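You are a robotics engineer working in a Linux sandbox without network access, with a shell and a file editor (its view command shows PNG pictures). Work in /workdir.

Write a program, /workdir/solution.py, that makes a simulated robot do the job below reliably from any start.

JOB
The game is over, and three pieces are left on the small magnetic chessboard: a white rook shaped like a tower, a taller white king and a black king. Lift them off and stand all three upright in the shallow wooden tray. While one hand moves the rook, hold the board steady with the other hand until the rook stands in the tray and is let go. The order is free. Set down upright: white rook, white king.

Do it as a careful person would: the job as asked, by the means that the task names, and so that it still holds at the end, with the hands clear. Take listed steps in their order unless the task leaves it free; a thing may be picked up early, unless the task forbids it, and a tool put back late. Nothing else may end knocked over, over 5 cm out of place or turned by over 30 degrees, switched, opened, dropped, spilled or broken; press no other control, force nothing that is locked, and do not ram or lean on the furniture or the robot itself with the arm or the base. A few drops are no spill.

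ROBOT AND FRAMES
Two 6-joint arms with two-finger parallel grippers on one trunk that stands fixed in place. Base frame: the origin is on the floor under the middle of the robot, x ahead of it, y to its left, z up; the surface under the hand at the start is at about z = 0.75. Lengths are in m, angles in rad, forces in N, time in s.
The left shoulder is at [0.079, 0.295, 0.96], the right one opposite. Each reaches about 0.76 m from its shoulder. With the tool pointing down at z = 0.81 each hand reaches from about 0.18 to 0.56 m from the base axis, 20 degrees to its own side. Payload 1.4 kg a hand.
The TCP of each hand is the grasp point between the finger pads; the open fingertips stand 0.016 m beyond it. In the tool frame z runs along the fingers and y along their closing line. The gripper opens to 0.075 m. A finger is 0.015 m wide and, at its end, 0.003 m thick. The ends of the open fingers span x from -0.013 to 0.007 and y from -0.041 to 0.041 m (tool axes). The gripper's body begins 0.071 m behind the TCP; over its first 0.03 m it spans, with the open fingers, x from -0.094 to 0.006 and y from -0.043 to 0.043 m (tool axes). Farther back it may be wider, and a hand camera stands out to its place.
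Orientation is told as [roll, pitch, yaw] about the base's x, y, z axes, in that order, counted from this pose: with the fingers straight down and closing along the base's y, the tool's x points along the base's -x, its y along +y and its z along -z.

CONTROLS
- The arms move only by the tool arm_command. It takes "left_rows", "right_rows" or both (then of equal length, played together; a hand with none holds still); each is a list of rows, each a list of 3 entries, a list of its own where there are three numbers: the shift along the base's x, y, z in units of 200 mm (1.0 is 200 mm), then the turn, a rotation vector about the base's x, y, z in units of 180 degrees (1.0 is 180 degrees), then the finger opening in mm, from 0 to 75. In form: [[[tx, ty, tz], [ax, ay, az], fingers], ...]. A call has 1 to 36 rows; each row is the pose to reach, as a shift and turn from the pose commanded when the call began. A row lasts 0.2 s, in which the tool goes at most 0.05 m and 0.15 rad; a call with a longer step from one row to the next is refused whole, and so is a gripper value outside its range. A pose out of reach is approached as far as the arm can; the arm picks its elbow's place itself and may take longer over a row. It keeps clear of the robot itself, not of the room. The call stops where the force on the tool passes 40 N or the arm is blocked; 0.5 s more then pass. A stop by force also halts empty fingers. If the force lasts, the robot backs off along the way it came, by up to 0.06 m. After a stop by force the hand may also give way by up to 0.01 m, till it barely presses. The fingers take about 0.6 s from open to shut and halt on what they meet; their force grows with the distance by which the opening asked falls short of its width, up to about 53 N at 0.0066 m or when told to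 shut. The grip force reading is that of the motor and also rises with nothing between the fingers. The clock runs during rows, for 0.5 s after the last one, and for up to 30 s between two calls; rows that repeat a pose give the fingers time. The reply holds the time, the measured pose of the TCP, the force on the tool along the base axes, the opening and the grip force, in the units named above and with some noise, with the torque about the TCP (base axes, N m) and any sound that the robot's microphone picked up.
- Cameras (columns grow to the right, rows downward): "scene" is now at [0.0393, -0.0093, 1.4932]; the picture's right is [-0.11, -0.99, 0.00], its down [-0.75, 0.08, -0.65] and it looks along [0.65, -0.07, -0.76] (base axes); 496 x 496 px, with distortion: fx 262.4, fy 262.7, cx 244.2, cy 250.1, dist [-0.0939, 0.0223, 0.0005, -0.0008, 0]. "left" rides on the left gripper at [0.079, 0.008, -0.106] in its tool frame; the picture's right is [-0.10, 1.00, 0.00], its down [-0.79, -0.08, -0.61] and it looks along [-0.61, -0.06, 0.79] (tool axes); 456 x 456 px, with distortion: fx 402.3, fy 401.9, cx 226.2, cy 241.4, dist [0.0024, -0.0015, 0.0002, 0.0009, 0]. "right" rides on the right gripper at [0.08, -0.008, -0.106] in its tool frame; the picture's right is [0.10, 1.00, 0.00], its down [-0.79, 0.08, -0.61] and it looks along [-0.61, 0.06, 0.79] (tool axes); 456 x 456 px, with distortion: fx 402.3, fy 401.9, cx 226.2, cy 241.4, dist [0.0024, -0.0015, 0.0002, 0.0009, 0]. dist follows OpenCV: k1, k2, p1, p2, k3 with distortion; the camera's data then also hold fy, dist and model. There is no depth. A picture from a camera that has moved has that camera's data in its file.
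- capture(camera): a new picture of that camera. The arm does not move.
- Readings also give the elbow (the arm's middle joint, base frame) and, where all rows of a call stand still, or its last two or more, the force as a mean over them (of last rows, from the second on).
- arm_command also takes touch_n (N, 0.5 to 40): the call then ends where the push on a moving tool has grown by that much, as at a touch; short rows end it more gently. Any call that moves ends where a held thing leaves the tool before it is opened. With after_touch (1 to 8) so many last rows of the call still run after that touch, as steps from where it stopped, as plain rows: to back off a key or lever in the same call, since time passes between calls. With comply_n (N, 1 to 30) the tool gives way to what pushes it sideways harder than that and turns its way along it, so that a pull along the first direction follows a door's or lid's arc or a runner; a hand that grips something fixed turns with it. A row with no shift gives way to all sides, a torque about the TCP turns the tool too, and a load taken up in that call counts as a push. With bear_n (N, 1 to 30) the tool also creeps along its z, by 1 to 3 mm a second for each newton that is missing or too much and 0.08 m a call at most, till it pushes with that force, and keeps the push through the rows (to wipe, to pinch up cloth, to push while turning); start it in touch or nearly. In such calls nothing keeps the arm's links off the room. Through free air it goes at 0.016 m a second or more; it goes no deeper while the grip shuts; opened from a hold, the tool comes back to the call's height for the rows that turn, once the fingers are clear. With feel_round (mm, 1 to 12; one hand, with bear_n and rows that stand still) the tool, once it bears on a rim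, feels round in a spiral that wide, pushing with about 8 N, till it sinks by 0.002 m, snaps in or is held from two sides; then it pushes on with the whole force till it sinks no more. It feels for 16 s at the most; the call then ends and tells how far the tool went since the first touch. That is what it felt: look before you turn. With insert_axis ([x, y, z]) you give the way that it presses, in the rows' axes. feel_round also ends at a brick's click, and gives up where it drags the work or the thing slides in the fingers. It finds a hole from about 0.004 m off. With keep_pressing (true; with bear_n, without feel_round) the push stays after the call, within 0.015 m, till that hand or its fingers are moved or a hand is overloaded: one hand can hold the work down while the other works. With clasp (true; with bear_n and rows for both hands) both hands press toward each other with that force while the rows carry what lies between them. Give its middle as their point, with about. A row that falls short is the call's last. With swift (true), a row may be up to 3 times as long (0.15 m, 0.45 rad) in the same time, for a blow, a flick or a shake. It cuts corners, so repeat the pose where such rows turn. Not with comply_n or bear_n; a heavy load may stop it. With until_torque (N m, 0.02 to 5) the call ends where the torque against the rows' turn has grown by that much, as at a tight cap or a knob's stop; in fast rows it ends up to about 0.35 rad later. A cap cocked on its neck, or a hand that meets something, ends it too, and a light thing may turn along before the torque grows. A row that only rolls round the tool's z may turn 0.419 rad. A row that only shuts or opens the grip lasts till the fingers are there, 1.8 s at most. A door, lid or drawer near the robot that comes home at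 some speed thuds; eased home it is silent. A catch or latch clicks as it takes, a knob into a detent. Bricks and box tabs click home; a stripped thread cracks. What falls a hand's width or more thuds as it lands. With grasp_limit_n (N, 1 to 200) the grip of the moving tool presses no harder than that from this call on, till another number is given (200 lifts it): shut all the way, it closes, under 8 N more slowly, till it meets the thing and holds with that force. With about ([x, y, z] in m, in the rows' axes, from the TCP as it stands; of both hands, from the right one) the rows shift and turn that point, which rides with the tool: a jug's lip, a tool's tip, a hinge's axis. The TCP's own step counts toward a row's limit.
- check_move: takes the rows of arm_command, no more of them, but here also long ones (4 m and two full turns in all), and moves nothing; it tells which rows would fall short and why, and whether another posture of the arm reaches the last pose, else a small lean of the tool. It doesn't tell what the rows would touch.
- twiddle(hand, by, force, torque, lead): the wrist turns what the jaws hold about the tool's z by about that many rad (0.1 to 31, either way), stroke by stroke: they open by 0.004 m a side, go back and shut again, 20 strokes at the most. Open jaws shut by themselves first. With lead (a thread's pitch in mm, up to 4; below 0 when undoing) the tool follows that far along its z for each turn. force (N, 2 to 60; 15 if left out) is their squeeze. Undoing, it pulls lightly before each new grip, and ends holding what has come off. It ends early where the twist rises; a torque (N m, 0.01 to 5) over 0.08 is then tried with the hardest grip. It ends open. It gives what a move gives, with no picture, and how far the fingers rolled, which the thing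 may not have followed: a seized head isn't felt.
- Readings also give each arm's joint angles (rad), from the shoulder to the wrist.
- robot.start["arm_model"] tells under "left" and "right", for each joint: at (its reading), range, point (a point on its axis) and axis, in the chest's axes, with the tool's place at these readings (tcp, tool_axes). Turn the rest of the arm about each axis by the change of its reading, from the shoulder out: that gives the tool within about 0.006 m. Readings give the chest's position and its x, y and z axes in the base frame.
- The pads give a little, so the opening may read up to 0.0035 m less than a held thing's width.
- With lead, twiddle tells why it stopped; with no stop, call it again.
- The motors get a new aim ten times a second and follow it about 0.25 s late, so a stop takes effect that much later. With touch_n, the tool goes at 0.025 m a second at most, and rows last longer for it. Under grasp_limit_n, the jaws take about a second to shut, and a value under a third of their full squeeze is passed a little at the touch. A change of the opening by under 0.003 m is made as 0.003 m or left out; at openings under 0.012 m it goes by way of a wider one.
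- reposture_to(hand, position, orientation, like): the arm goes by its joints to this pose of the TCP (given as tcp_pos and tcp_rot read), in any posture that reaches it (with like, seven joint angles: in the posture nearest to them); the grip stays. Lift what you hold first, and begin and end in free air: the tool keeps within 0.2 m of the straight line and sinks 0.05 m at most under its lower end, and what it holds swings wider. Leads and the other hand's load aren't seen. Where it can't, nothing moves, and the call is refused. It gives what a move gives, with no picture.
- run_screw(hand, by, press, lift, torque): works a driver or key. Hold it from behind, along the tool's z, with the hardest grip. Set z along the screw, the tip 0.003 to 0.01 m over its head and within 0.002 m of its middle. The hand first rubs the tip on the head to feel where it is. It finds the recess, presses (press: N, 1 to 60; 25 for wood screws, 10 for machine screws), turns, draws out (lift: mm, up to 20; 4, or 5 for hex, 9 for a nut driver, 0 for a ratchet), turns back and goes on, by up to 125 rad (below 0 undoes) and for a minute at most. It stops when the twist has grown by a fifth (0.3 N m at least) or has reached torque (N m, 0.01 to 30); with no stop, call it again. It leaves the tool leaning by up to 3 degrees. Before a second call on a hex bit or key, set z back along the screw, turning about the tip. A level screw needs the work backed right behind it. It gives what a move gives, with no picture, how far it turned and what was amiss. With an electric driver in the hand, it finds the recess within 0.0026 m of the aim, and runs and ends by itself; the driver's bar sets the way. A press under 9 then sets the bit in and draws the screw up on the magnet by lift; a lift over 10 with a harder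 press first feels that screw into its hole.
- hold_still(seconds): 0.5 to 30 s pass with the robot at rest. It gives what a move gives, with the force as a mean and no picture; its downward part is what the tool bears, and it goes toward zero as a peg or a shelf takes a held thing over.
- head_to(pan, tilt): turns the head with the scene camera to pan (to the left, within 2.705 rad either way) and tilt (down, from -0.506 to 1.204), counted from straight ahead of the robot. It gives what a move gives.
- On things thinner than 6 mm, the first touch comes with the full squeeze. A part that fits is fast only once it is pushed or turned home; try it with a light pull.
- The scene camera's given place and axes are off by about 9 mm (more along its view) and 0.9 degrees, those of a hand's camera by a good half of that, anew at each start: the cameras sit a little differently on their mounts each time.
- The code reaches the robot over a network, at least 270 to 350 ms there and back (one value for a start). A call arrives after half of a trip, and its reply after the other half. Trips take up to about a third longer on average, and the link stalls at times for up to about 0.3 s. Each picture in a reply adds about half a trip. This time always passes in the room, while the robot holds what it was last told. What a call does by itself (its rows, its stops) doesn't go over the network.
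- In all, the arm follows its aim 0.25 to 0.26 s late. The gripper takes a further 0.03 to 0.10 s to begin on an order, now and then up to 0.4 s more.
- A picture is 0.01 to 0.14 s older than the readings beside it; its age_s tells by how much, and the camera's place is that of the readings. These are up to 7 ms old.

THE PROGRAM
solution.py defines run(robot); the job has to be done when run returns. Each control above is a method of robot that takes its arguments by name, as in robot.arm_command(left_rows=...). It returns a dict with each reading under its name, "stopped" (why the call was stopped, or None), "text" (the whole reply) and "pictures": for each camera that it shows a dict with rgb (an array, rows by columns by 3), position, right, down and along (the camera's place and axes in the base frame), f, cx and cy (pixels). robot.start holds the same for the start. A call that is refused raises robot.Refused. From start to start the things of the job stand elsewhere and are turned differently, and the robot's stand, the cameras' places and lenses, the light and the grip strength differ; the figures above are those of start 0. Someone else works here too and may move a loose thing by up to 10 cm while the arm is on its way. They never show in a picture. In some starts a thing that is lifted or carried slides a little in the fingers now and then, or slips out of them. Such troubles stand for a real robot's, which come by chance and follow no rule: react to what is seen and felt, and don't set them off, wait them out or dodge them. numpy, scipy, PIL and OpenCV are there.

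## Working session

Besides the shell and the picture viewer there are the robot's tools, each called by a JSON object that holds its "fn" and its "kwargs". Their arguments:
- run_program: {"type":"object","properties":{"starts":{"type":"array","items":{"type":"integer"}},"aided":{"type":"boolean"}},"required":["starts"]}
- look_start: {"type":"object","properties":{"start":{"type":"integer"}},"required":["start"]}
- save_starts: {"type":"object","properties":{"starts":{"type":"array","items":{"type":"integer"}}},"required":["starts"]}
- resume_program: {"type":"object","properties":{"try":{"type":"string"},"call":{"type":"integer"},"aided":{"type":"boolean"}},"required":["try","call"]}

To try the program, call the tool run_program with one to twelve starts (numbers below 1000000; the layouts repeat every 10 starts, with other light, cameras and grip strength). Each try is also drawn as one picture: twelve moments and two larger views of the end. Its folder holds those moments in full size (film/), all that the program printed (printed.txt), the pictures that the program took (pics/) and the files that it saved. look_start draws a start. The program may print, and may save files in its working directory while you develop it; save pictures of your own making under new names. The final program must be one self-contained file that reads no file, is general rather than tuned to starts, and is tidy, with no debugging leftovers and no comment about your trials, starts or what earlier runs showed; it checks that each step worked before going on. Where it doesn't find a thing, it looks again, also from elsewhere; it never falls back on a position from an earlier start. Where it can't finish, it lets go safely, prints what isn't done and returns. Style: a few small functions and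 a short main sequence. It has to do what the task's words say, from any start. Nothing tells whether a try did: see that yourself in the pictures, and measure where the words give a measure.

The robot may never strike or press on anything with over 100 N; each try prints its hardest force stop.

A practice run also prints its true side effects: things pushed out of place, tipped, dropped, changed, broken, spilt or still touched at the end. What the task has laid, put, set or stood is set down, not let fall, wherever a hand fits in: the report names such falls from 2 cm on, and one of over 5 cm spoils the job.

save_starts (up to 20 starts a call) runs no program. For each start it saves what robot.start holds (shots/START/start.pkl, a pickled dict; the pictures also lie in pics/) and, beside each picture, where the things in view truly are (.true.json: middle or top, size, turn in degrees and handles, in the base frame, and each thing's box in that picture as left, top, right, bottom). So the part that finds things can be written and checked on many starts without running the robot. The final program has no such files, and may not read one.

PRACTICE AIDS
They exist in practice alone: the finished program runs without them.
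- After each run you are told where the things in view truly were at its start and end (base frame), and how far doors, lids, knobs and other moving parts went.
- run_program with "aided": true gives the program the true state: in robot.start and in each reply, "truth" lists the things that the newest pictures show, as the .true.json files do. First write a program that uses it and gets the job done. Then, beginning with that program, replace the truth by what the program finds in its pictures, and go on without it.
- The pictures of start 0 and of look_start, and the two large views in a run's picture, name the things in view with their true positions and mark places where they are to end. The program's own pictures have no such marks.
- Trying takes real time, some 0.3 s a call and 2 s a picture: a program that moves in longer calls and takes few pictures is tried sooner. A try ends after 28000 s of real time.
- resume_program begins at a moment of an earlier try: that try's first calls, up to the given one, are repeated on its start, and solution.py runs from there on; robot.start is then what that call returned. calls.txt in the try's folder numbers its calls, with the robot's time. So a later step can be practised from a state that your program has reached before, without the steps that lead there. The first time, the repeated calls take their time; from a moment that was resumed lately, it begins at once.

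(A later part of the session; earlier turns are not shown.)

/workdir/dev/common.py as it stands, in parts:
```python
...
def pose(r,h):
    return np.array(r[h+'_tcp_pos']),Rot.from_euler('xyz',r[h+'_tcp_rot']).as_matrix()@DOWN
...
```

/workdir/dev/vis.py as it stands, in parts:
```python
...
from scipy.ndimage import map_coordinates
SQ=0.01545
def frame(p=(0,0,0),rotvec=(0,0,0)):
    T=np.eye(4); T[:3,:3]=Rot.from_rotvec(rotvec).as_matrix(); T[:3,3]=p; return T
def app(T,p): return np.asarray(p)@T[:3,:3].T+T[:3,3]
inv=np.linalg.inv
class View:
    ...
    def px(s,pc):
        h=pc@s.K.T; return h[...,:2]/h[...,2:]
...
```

View /workdir/pics/m.png

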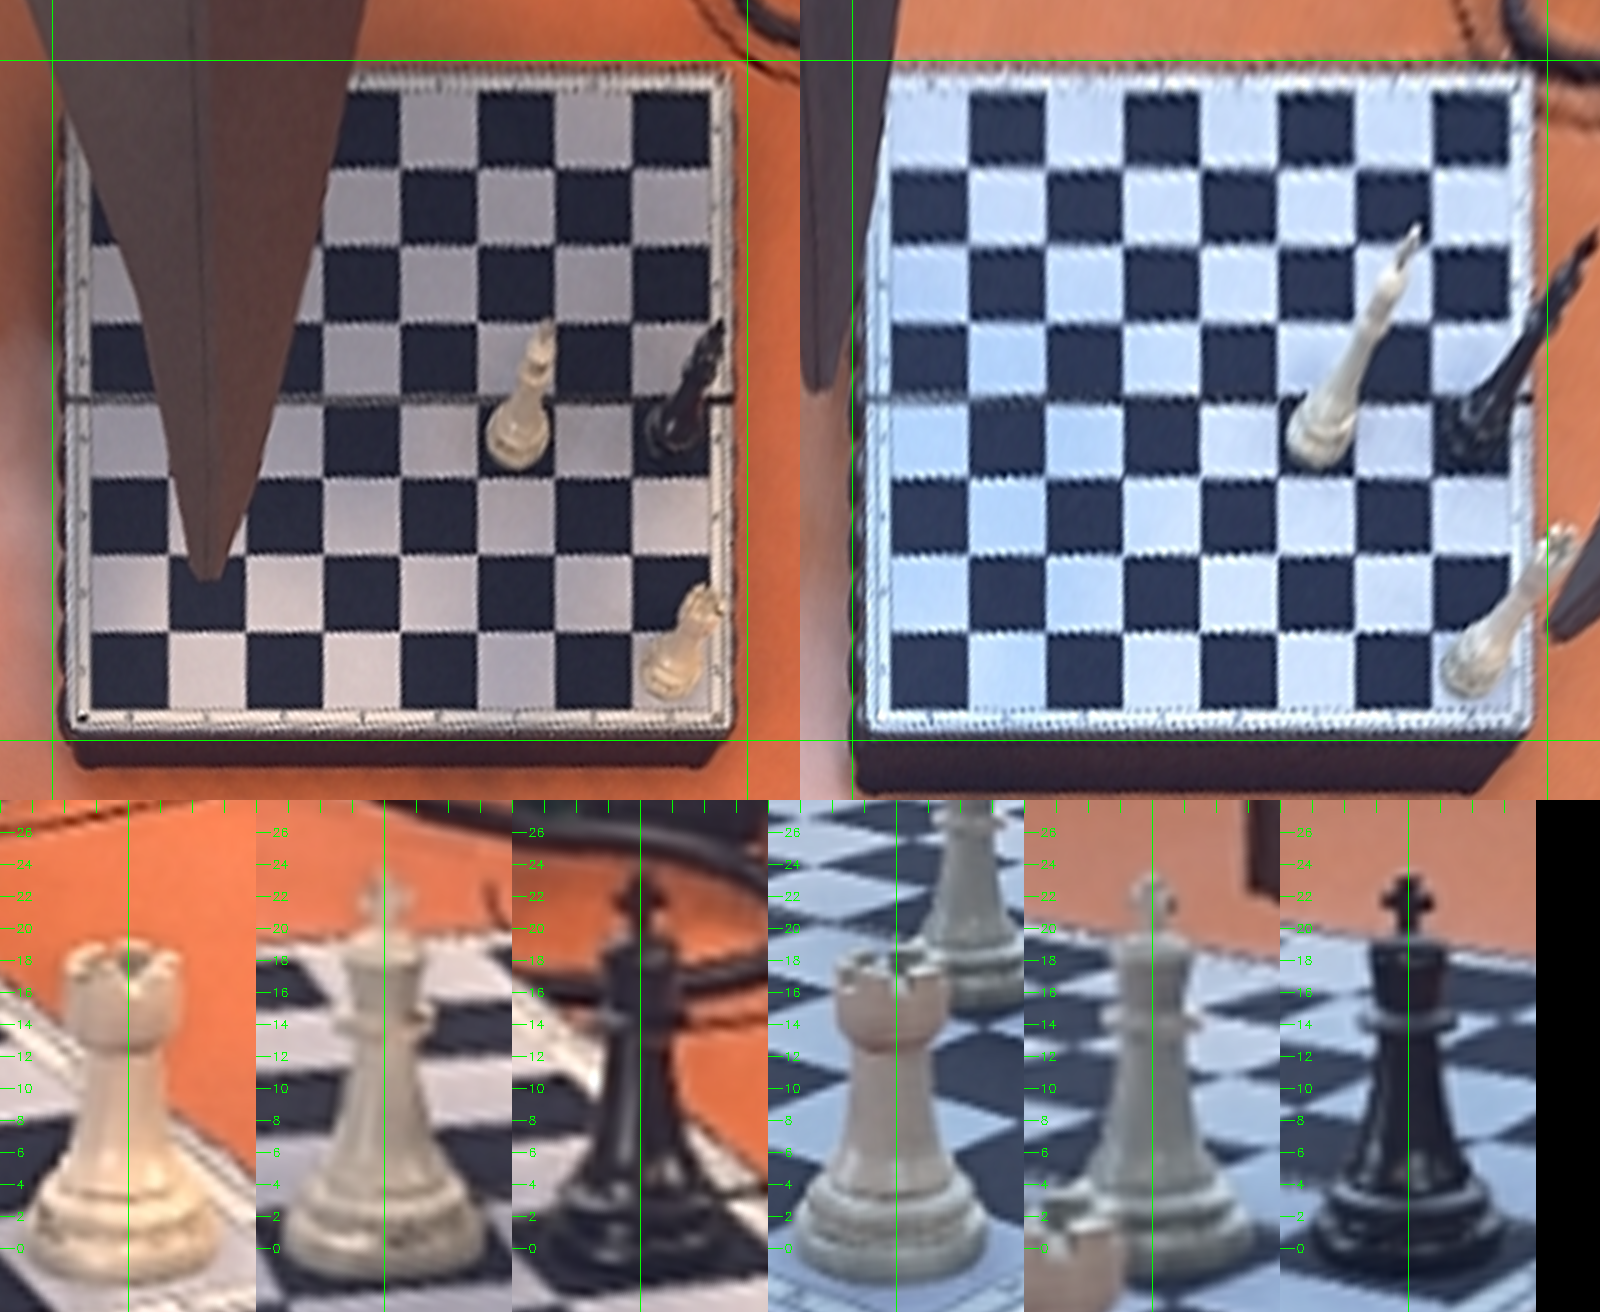

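```bash
cd /workdir; cat > dev/t3.py <<'EOF'
import sys; sys.path.insert(0,'dev')
from vis import *
from common import pose
np.set_printoptions(suppress=True,linewidth=200)
ims=[]
for i in range(12):
    s=pickle.load(open(f'shots/{i}/start.pkl','rb'))
    for h in ['left','right']:
        v=View(s['pictures'][h]); p,R=pose(s,h); Tt=np.eye(4); Tt[:3,:3]=R; Tt[:3,3]=p
        M=inv(v.T)@Tt
        print(i,h,inv(M)[:3,3].round(4),Rot.from_matrix(M[:3,:3]).as_rotvec().round(3),s['pictures'][h]['f'],s['pictures'][h]['cx'],s['pictures'][h]['cy'],s['pictures'][h]['dist'],v.rgb.shape)
        for sg in (-1,1):
            uv=v.px(app(M,(.006,sg*.0387,.016))); u,w=np.round(uv).astype(int)
            im=cv2.resize(v.rgb[w-35:w+45,u-35:u+35],None,fx=3,fy=3,interpolation=cv2.INTER_CUBIC).clip(0,255).astype(np.uint8)
            cv2.circle(im,(106,106),2,(0,255,0),-1); ims.append(im)
cv2.imwrite('pics/m.png',np.vstack([np.hstack(ims[i:i+8]) for i in range(0,48,8)])[...,::-1])
EOF
python3 dev/t3.py
```

```text
0 left [ 0.0799  0.0076 -0.1064] [ 0.495  0.545 -1.6  ] 402.3 226.2 241.4 [ 0.0024 -0.0015  0.0002  0.0009  0.    ] (456, 456, 3)
0 right [ 0.0802 -0.0082 -0.1059] [ 0.534  0.482 -1.414] 402.3 226.2 241.4 [ 0.0024 -0.0015  0.0002  0.0009  0.    ] (456, 456, 3)
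1 left [ 0.0803  0.0075 -0.106 ] [ 0.497  0.549 -1.602] 402.3 226.2 241.4 [ 0.0024 -0.0015  0.0002  0.0009  0.    ] (456, 456, 3)
1 right [ 0.0798 -0.0085 -0.1059] [ 0.533  0.484 -1.416] 402.3 226.2 241.4 [ 0.0024 -0.0015  0.0002  0.0009  0.    ] (456, 456, 3)
2 left [ 0.0797  0.0084 -0.1063] [ 0.497  0.546 -1.602] 402.3 226.2 241.4 [ 0.0024 -0.0015  0.0002  0.0009  0.    ] (456, 456, 3)
2 right [ 0.0796 -0.0072 -0.1058] [ 0.533  0.482 -1.415] 402.3 226.2 241.4 [ 0.0024 -0.0015  0.0002  0.0009  0.    ] (456, 456, 3)
3 left [ 0.0792  0.0075 -0.106 ] [ 0.497  0.546 -1.601] 402.3 226.2 241.4 [ 0.0024 -0.0015  0.0002  0.0009  0.    ] (456, 456, 3)
3 right [ 0.079  -0.008  -0.1059] [ 0.535  0.483 -1.414] 402.3 226.2 241.4 [ 0.0024 -0.0015  0.0002  0.0009  0.    ] (456, 456, 3)
4 left [ 0.0791  0.0078 -0.1061] [ 0.497  0.548 -1.604] 402.3 226.2 241.4 [ 0.0024 -0.0015  0.0002  0.0009  0.    ] (456, 456, 3)
4 right [ 0.0789 -0.0077 -0.1059] [ 0.533  0.482 -1.416] 402.3 226.2 241.4 [ 0.0024 -0.0015  0.0002  0.0009  0.    ] (456, 456, 3)
5 left [ 0.0801  0.0072 -0.1061] [ 0.495  0.548 -1.603] 402.3 226.2 241.4 [ 0.0024 -0.0015  0.0002  0.0009  0.    ] (456, 456, 3)
5 right [ 0.0798 -0.0087 -0.1058] [ 0.532  0.485 -1.416] 402.3 226.2 241.4 [ 0.0024 -0.0015  0.0002  0.0009  0.    ] (456, 456, 3)
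6 left [ 0.0792  0.0081 -0.1064] [ 0.496  0.546 -1.603] 402.3 226.2 241.4 [ 0.0024 -0.0015  0.0002  0.0009  0.    ] (456, 456, 3)
6 right [ 0.0797 -0.0074 -0.1062] [ 0.534  0.482 -1.415] 402.3 226.2 241.4 [ 0.0024 -0.0015  0.0002  0.0009  0.    ] (456, 456, 3)
7 left [ 0.0798  0.0081 -0.1064] [ 0.497  0.548 -1.602] 402.3 226.2 241.4 [ 0.0024 -0.0015  0.0002  0.0009  0.    ] (456, 456, 3)
7 right [ 0.08   -0.0075 -0.1058] [ 0.535  0.484 -1.416] 402.3 226.2 241.4 [ 0.0024 -0.0015  0.0002  0.0009  0.    ] (456, 456, 3)
8 left [ 0.0793  0.0082 -0.1063] [ 0.497  0.548 -1.602] 402.3 226.2 241.4 [ 0.0024 -0.0015  0.0002  0.0009  0.    ] (456, 456, 3)
8 right [ 0.0795 -0.0071 -0.106 ] [ 0.535  0.485 -1.416] 402.3 226.2 241.4 [ 0.0024 -0.0015  0.0002  0.0009  0.    ] (456, 456, 3)
9 left [ 0.0802  0.0081 -0.1063] [ 0.496  0.549 -1.601] 402.3 226.2 241.4 [ 0.0024 -0.0015  0.0002  0.0009  0.    ] (456, 456, 3)
9 right [ 0.0805 -0.0076 -0.1057] [ 0.534  0.483 -1.414] 402.3 226.2 241.4 [ 0.0024 -0.0015  0.0002  0.0009  0.    ] (456, 456, 3)
10 left [ 0.0789  0.0076 -0.106 ] [ 0.497  0.546 -1.602] 402.3 226.2 241.4 [ 0.0024 -0.0015  0.0002  0.0009  0.    ] (456, 456, 3)
10 right [ 0.079  -0.0078 -0.106 ] [ 0.534  0.482 -1.415] 402.3 226.2 241.4 [ 0.0024 -0.0015  0.0002  0.0009  0.    ] (456, 456, 3)
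11 left [ 0.0791  0.0082 -0.1063] [ 0.497  0.545 -1.601] 402.3 226.2 241.4 [ 0.0024 -0.0015  0.0002  0.0009  0.    ] (456, 456, 3)
11 right [ 0.0792 -0.0071 -0.1062] [ 0.536  0.482 -1.416] 402.3 226.2 241.4 [ 0.0024 -0.0015  0.0002  0.0009  0.    ] (456, 456, 3)
```

View /workdir/pics/m.png

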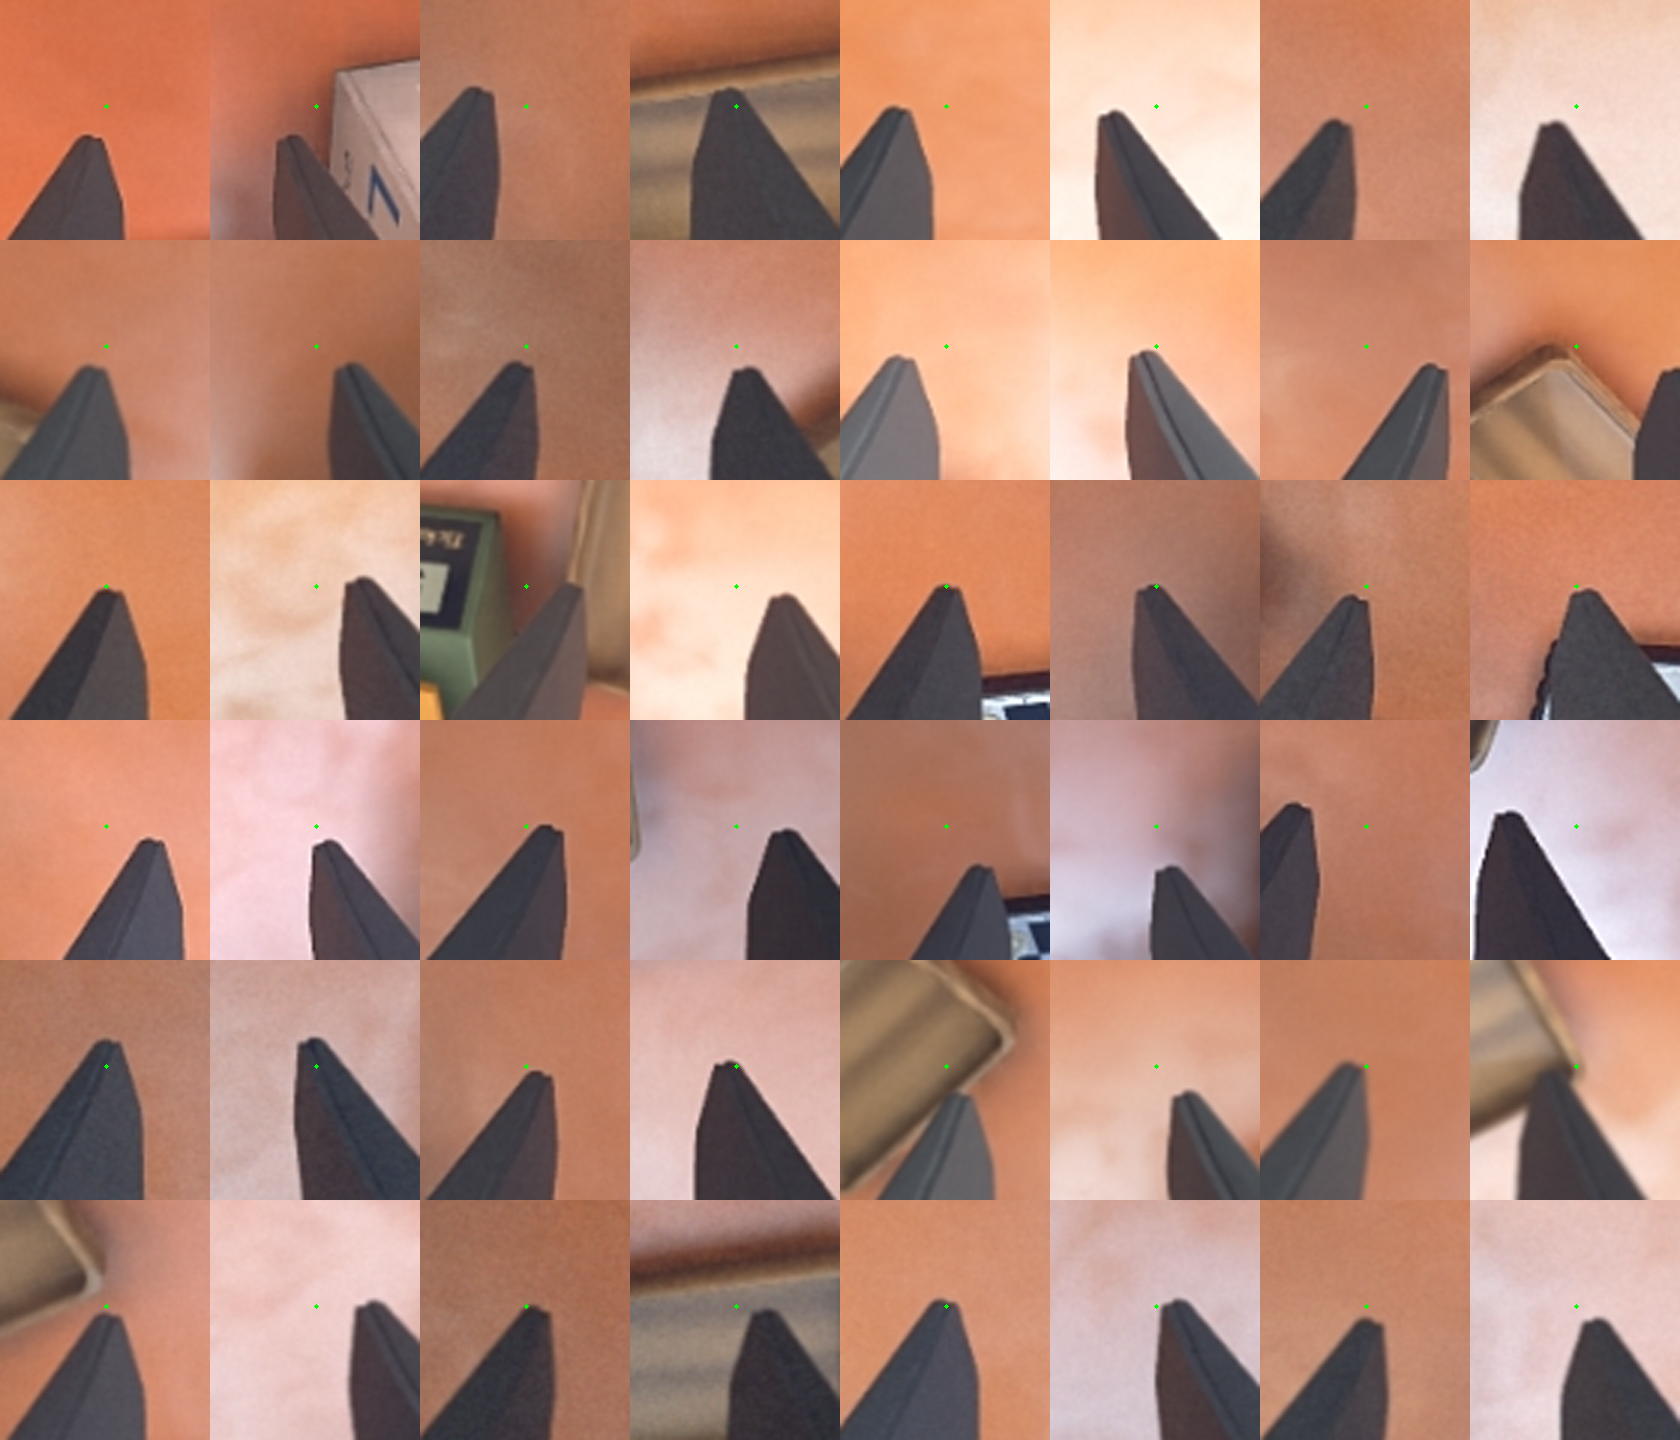

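```bash
cd /workdir; sed -i 's/^SQ=0.01545/SQ=0.0155/' dev/vis.py; cat > dev/t4.py <<'EOF'
import sys; sys.path.insert(0,'dev')
from vis import *
from common import pose
np.set_printoptions(suppress=True,linewidth=200)
def tip(red,uv,half=55):
    u,w=np.round(uv).astype(int); u0,w0=u-half,w-half
    win=cv2.resize(red[w0:w+half+20,u0:u+half],None,fx=4,fy=4,interpolation=cv2.INTER_LINEAR)
    level=(np.percentile(win[-160:],10)+np.median(win[:80]))/2
    for _ in range(2):
        n,lab,st,_c=cv2.connectedComponentsWithStats((win<level).astype(np.uint8))
        k=1+st[1:,4].argmax(); ys,xs=np.nonzero(lab==k); top=ys.min()
        x=int(xs[ys<=top+8].mean())
        level=(np.median(win[top+16:top+40,x-4:x+4])+np.median(win[max(top-28,0):max(top-12,1),max(x-8,0):x+8]))/2
    return np.array([u0+(xs[ys<=top+10].mean()+.5)/4-.5,w0+top/4-.5])
for run in ['004_start6','004_start1']:
    log=pickle.load(open(f'runs/{run}/log.pkl','rb'))
    for h in ['left','right']:
        V=[]
        for r in log:
            if 'left_tcp_pos' in r: last=r
            if h in r.get('pictures',{}): V.append((last,View(r['pictures'][h])))
        s,v=V[0]; p,R=pose(s,h); Tt=np.eye(4); Tt[:3,:3]=R; Tt[:3,3]=p; M=inv(v.T)@Tt
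        obs=[]
        for k,(s,v) in enumerate(V[:4]):
            red=v.rgb[...,0]
            if k==0: red=np.max([x.rgb[...,0] for _,x in [V[0]]+V[6:9]],0)
            o=s[h+'_opening']
            for sg in (-1,1):
                uv=v.px(app(M,(.006,sg*o/2,.016)))
                if o<.03: 
                    mid=v.px(app(M,(.006,0,.016)))[0]+obs[0][2][0]-obs[0][3][0]; rr=red.copy()
                    if sg<0: rr[:,int(mid):]=200
                    else: rr[:,:int(mid)]=200
                else: rr=red
                obs.append((sg,o,tip(rr,uv),uv))
        def res(x): return np.concatenate([v.px(app(M,np.array((.006,sg*(o/2+x[3]),.016))+x[:3]))-t for sg,o,t,_ in obs])
        r=least_squares(res,np.zeros(4),loss='cauchy',f_scale=.5,x_scale=.001); print(run,h,(r.x*1000).round(2),r.fun.round(1))
# spread over starts
X=[]
for i in range(20):
    s=pickle.load(open(f'shots/{i}/start.pkl','rb'))
    for h in ['left','right']:
        v=View(s['pictures'][h]); p,R=pose(s,h); Tt=np.eye(4); Tt[:3,:3]=R; Tt[:3,3]=p; M=inv(v.T)@Tt; o=s[h+'_opening']
        P=np.array([(.006,sg*(o/2+.0011),.016) for sg in (-1,1)])
        try: t=np.array([tip(v.rgb[...,0],uv) for uv in v.px(app(M,P))])
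        except Exception as e: print(e); continue
        r=least_squares(lambda x:(v.px(app(M,P+x))-t).ravel(),np.zeros(3),x_scale=.001)
        print(i,h,(r.x*1000).round(1),r.fun.round(1))
        if abs(r.fun).max()<2.5 and abs(r.x).max()<.015: X.append(r.x*1000)
print(np.mean(X,0),np.std(X,0),len(X))
EOF
python3 dev/t4.py 2>&1 | grep -v Warn
```

```text
  return _methods._mean(a, axis=axis, dtype=dtype,
  ret = ret.dtype.type(ret / rcount)
004_start6 left [-6.4   2.82  7.41  1.68] [-0.2 -0.5 -0.1  0.4 -0.1 -0.4 -0.   0.2  0.2 -0.6  0.1  0.2  0.  -0.1  0.1  0.2]
004_start6 right [ 1.92  3.3  -3.87  1.7 ] [ 0.   0.7  0.2 -1.  -0.2  0.5 -0.8 -0.8  0.1  0.5  0.  -0.6 -0.   0.2  0.1 -0.5]
004_start1 left [-0.41 -5.56  0.16  1.74] [-0.1  0.6  0.2 -0.5  0.3  0.4 -0.2 -0.4  0.1  0.3 -0.1 -0.2 -0.2  0.   0.1 -0. ]
004_start1 right [-1.36 -2.13 -0.82  1.73] [-0.2  0.4  0.4 -0.5  0.2  0.3 -0.2 -0.3  0.1  0.4 -0.1 -0.3 -0.2  0.1  0.1 -0.1]
0 left [ 17.    7.8 -24.1] [ -1.3 -16.    1.3  15.3]
0 right [ 20.2   2.8 -27.9] [ 0.5 -5.5 -0.5  5.8]
1 left [ 1.4 -5.3 -1.9] [ 0.   0.5 -0.  -0.5]
1 right [-0.4 -3.1 -2.8] [-0.1  0.7  0.1 -0.7]
2 left [ 16.8  -3.9 -28.2] [ 0.5  5.9 -0.5 -5.7]
2 right [ 15.4   5.7 -25.6] [ 0.5 -5.3 -0.5  5.5]
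3 left [ 4.  -2.8 -7.6] [-0.  -0.6  0.   0.6]
3 right [ 3.2  8.9 -8.3] [-0.   0.5  0.  -0.5]
4 left [ 4.9  3.1 -8.1] [-0.1 -1.3  0.1  1.3]
4 right [ 5.   8.4 12.2] [ -2.5  28.9   2.6 -29.8]
5 left [ 15.6   9.  -23. ] [-0.4 -4.5  0.4  4.3]
5 right [ 2.3 -0.4 -5.1] [ 0.1 -1.5 -0.1  1.5]
6 left [-5.4  2.9  5.4] [-0.  -0.5  0.   0.5]
6 right [ 3.8  3.5 -5.7] [-0.   0.5  0.  -0.5]
7 left [ 15.   10.8 -17.8] [ -2.2 -25.6   2.1  24.6]
7 right [ 1.3 -8.3  1.1] [-0.1  1.3  0.1 -1.3]
8 left [2.4 0.2 2.4] [ 0.  0. -0. -0.]
8 right [-1.8  0.4  3.1] [ 0.1 -1.  -0.1  1. ]
9 left [-0.7  4.3  3. ] [  1.   11.9  -1.  -11.5]
9 right [-2.7 -5.8 17.9] [  1.5 -17.3  -1.6  17.9]
10 left [  5.6   3.6 -10. ] [-0.1 -1.2  0.1  1.2]
10 right [ 12.3   5.2 -17. ] [ 0.5 -5.8 -0.5  6. ]
11 left [ 3.6  1.4 -4.5] [ 0.1  0.6 -0.  -0.6]
11 right [ 1.5  1.2 -4.9] [ 0.  -0.3 -0.   0.3]
12 left [ 6.   3.4 -3.5] [-0.1 -0.9  0.1  0.9]
12 right [-0.1  3.7 -4.8] [ 0.3 -4.  -0.4  4.1]
13 left [ 3.5  0.8 -4.7] [ 0.   0.1 -0.  -0.1]
13 right [ 6.1  2.  -2. ] [ 0.  -0.2 -0.   0.2]
14 left [ 6.  -2.4  0.4] [ 0.   0.3 -0.  -0.3]
attempt to get argmax of an empty sequence
15 left [ 4.8  0.4 -4.4] [ 0.1  0.7 -0.1 -0.7]
15 right [ 17.9  -5.  -23.9] [-0.6  6.5  0.6 -6.7]
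16 left [ 7.  -0.8 -6.4] [ 0.   0.3 -0.  -0.3]
16 right [  9.7  -9.6 -11.8] [-0.   0.5  0.  -0.5]
17 left [ 5.5 -5.2 -9.6] [-0.1 -0.9  0.1  0.9]
17 right [ 20.   -6.2 -29.7] [ -1.4  15.9   1.4 -16.6]
18 left [4.9 0.7 2.4] [-0.1 -1.3  0.1  1.3]
18 right [ 0.5 -5.  -2.4] [ 0.1 -1.1 -0.1  1.1]
19 left [ 2.1 -0.2 -2.8] [-0.  -0.4  0.   0.4]
19 right [ 9.5  0.1 -2.7] [  1.4 -16.3  -1.5  16.9]
[ 3.2984277  -0.41828721 -3.66538914] [3.05566447 4.02380737 4.30760045] 25
```

```bash
cd /workdir; cat > dev/t5.py <<'EOF'
import sys; sys.path.insert(0,'dev')
from vis import *
from common import pose
np.set_printoptions(suppress=True,linewidth=200)
def rect(v,B,O,ex,ey,nx,ny):
    a,b=np.meshgrid(np.arange(nx),np.arange(ny))
    P=np.array(O)+a[...,None]*np.array(ex)+b[...,None]*np.array(ey)
    uv=v.px(app(B,P)).astype(np.float32)
    return (255*(cv2.remap(v.rgb,uv[...,0],uv[...,1],cv2.INTER_CUBIC).clip(0,255)/255)**.6).astype(np.uint8)
log=pickle.load(open(f'runs/004_start1/log.pkl','rb')); h='left'
V=[]
for r in log:
    if 'left_tcp_pos' in r: last=r
    if h in r.get('pictures',{}): V.append((last,View(r['pictures'][h])))
s,v=V[0]; p,R=pose(s,h); Tt=np.eye(4); Tt[:3,:3]=R; Tt[:3,3]=p; M=inv(v.T)@Tt@frame((-.00041,-.00556,.00016))
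a=rect(V[5][1],M,(.006,.05,-.07),(0,-.000125,0),(0,0,.000125),800,760)
b=rect(V[0][1],M,(.02,.0375,-.07),(-.000125,0,0),(0,0,.000125),800,760)
for im,x0 in ((a,50),(b,20)):
    for z in range(-70,25,10): cv2.line(im,(0,(z+70)*8),(799,(z+70)*8),(0,255,0)); cv2.putText(im,str(z),(2,(z+70)*8-2),0,.5,(0,255,0))
    for k in range(0,100,10): cv2.line(im,(k*8,0),(k*8,799),(0,255,0)); cv2.putText(im,str(x0-k),(k*8+2,750),0,.5,(0,255,0))
cv2.imwrite('pics/m.png',np.hstack([a,b])[...,::-1])
EOF
python3 dev/t5.py
```

```text
(no output)
```

View /workdir/pics/m.png

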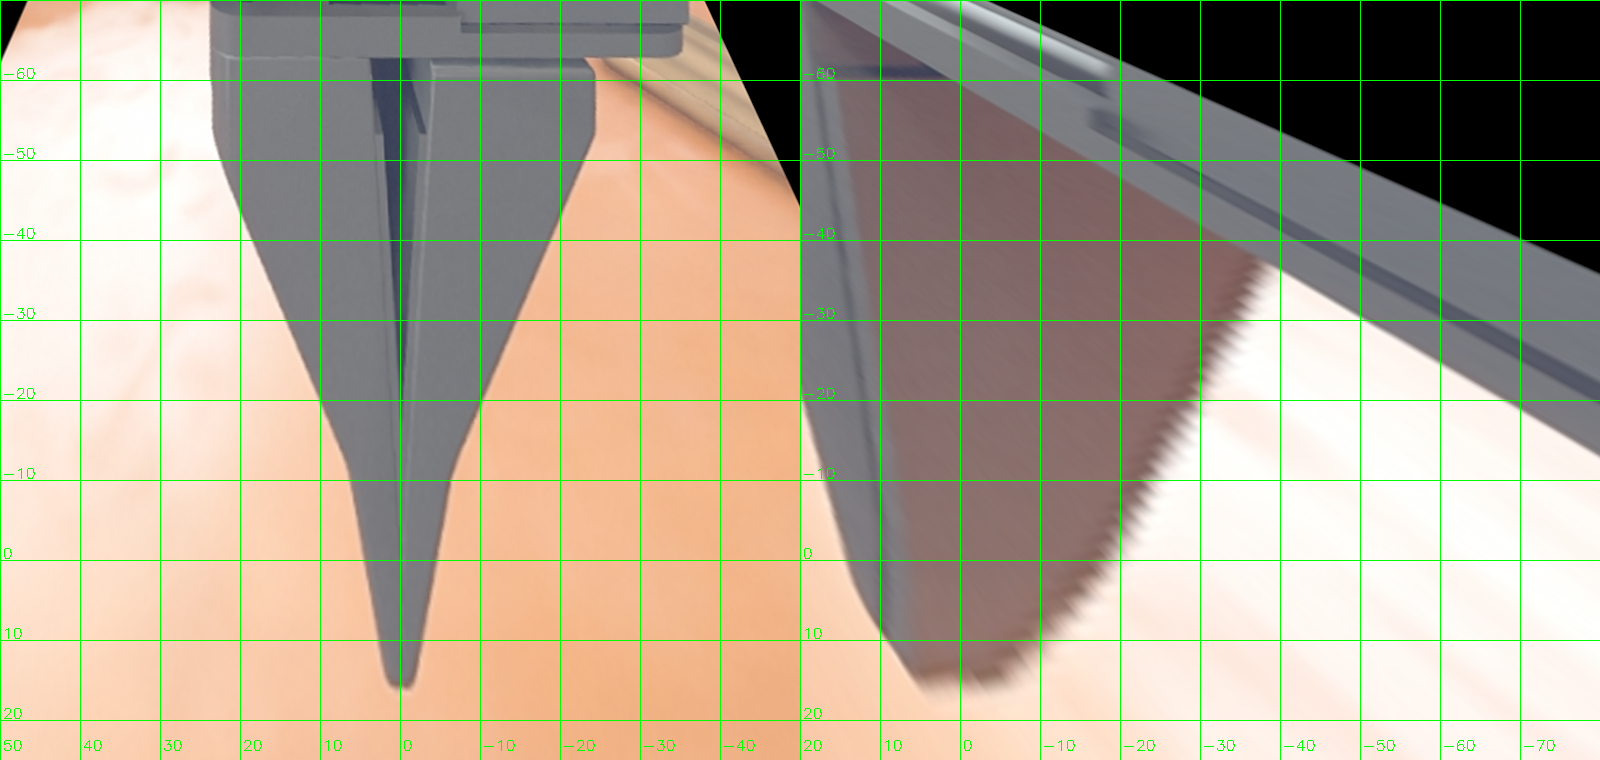

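```bash
cd /workdir; cat > dev/t6.py <<'EOF'
import sys; sys.path.insert(0,'dev')
from vis import *
import json
ims=[]
for i in range(20):
    s=pickle.load(open(f'shots/{i}/start.pkl','rb'))
    T=None
    for c in ['scene','left','right']:
        for t in json.load(open(f'shots/{i}/pics/000_{c}.true.json'))['things']:
            if t['name']=='wooden piece tray': T=t
    for c in ['scene','right']:
        v=View(s['pictures'][c]); a,b=np.meshgrid(np.arange(110),np.arange(110))
        P=np.array(T['centre'])+np.stack([.11-b*.002,.11-a*.002,0*a],-1)
        uv=v.px(app(inv(v.T),P)).astype(np.float32)
        im=cv2.remap(cv2.GaussianBlur(v.rgb,(0,0),.7),uv[...,0],uv[...,1],cv2.INTER_LINEAR)
        R,G,B=im.transpose(2,0,1)
        hue=np.degrees(np.arctan2(np.sqrt(3)*(G-B),2*R-G-B))
        L=np.log(im+10); hl=np.degrees(np.arctan2(np.sqrt(3)*(L[...,1]-L[...,2]),2*L[...,0]-L[...,1]-L[...,2]))
        f=lambda x:cv2.applyColorMap(((x-np.median(x))*6+100).clip(0,255).astype(np.uint8),cv2.COLORMAP_JET)[...,::-1]
        ims.append(cv2.resize(np.hstack([im.clip(0,255).astype(np.uint8),f(hue)]),None,fx=1.4,fy=1.4))
ims+=[ims[0]*0]*2
cv2.imwrite('pics/m.png',np.vstack([np.hstack(ims[i:i+6]) for i in range(0,42,6)])[...,::-1])
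EOF
python3 dev/t6.py
```

```text
(no output)
```

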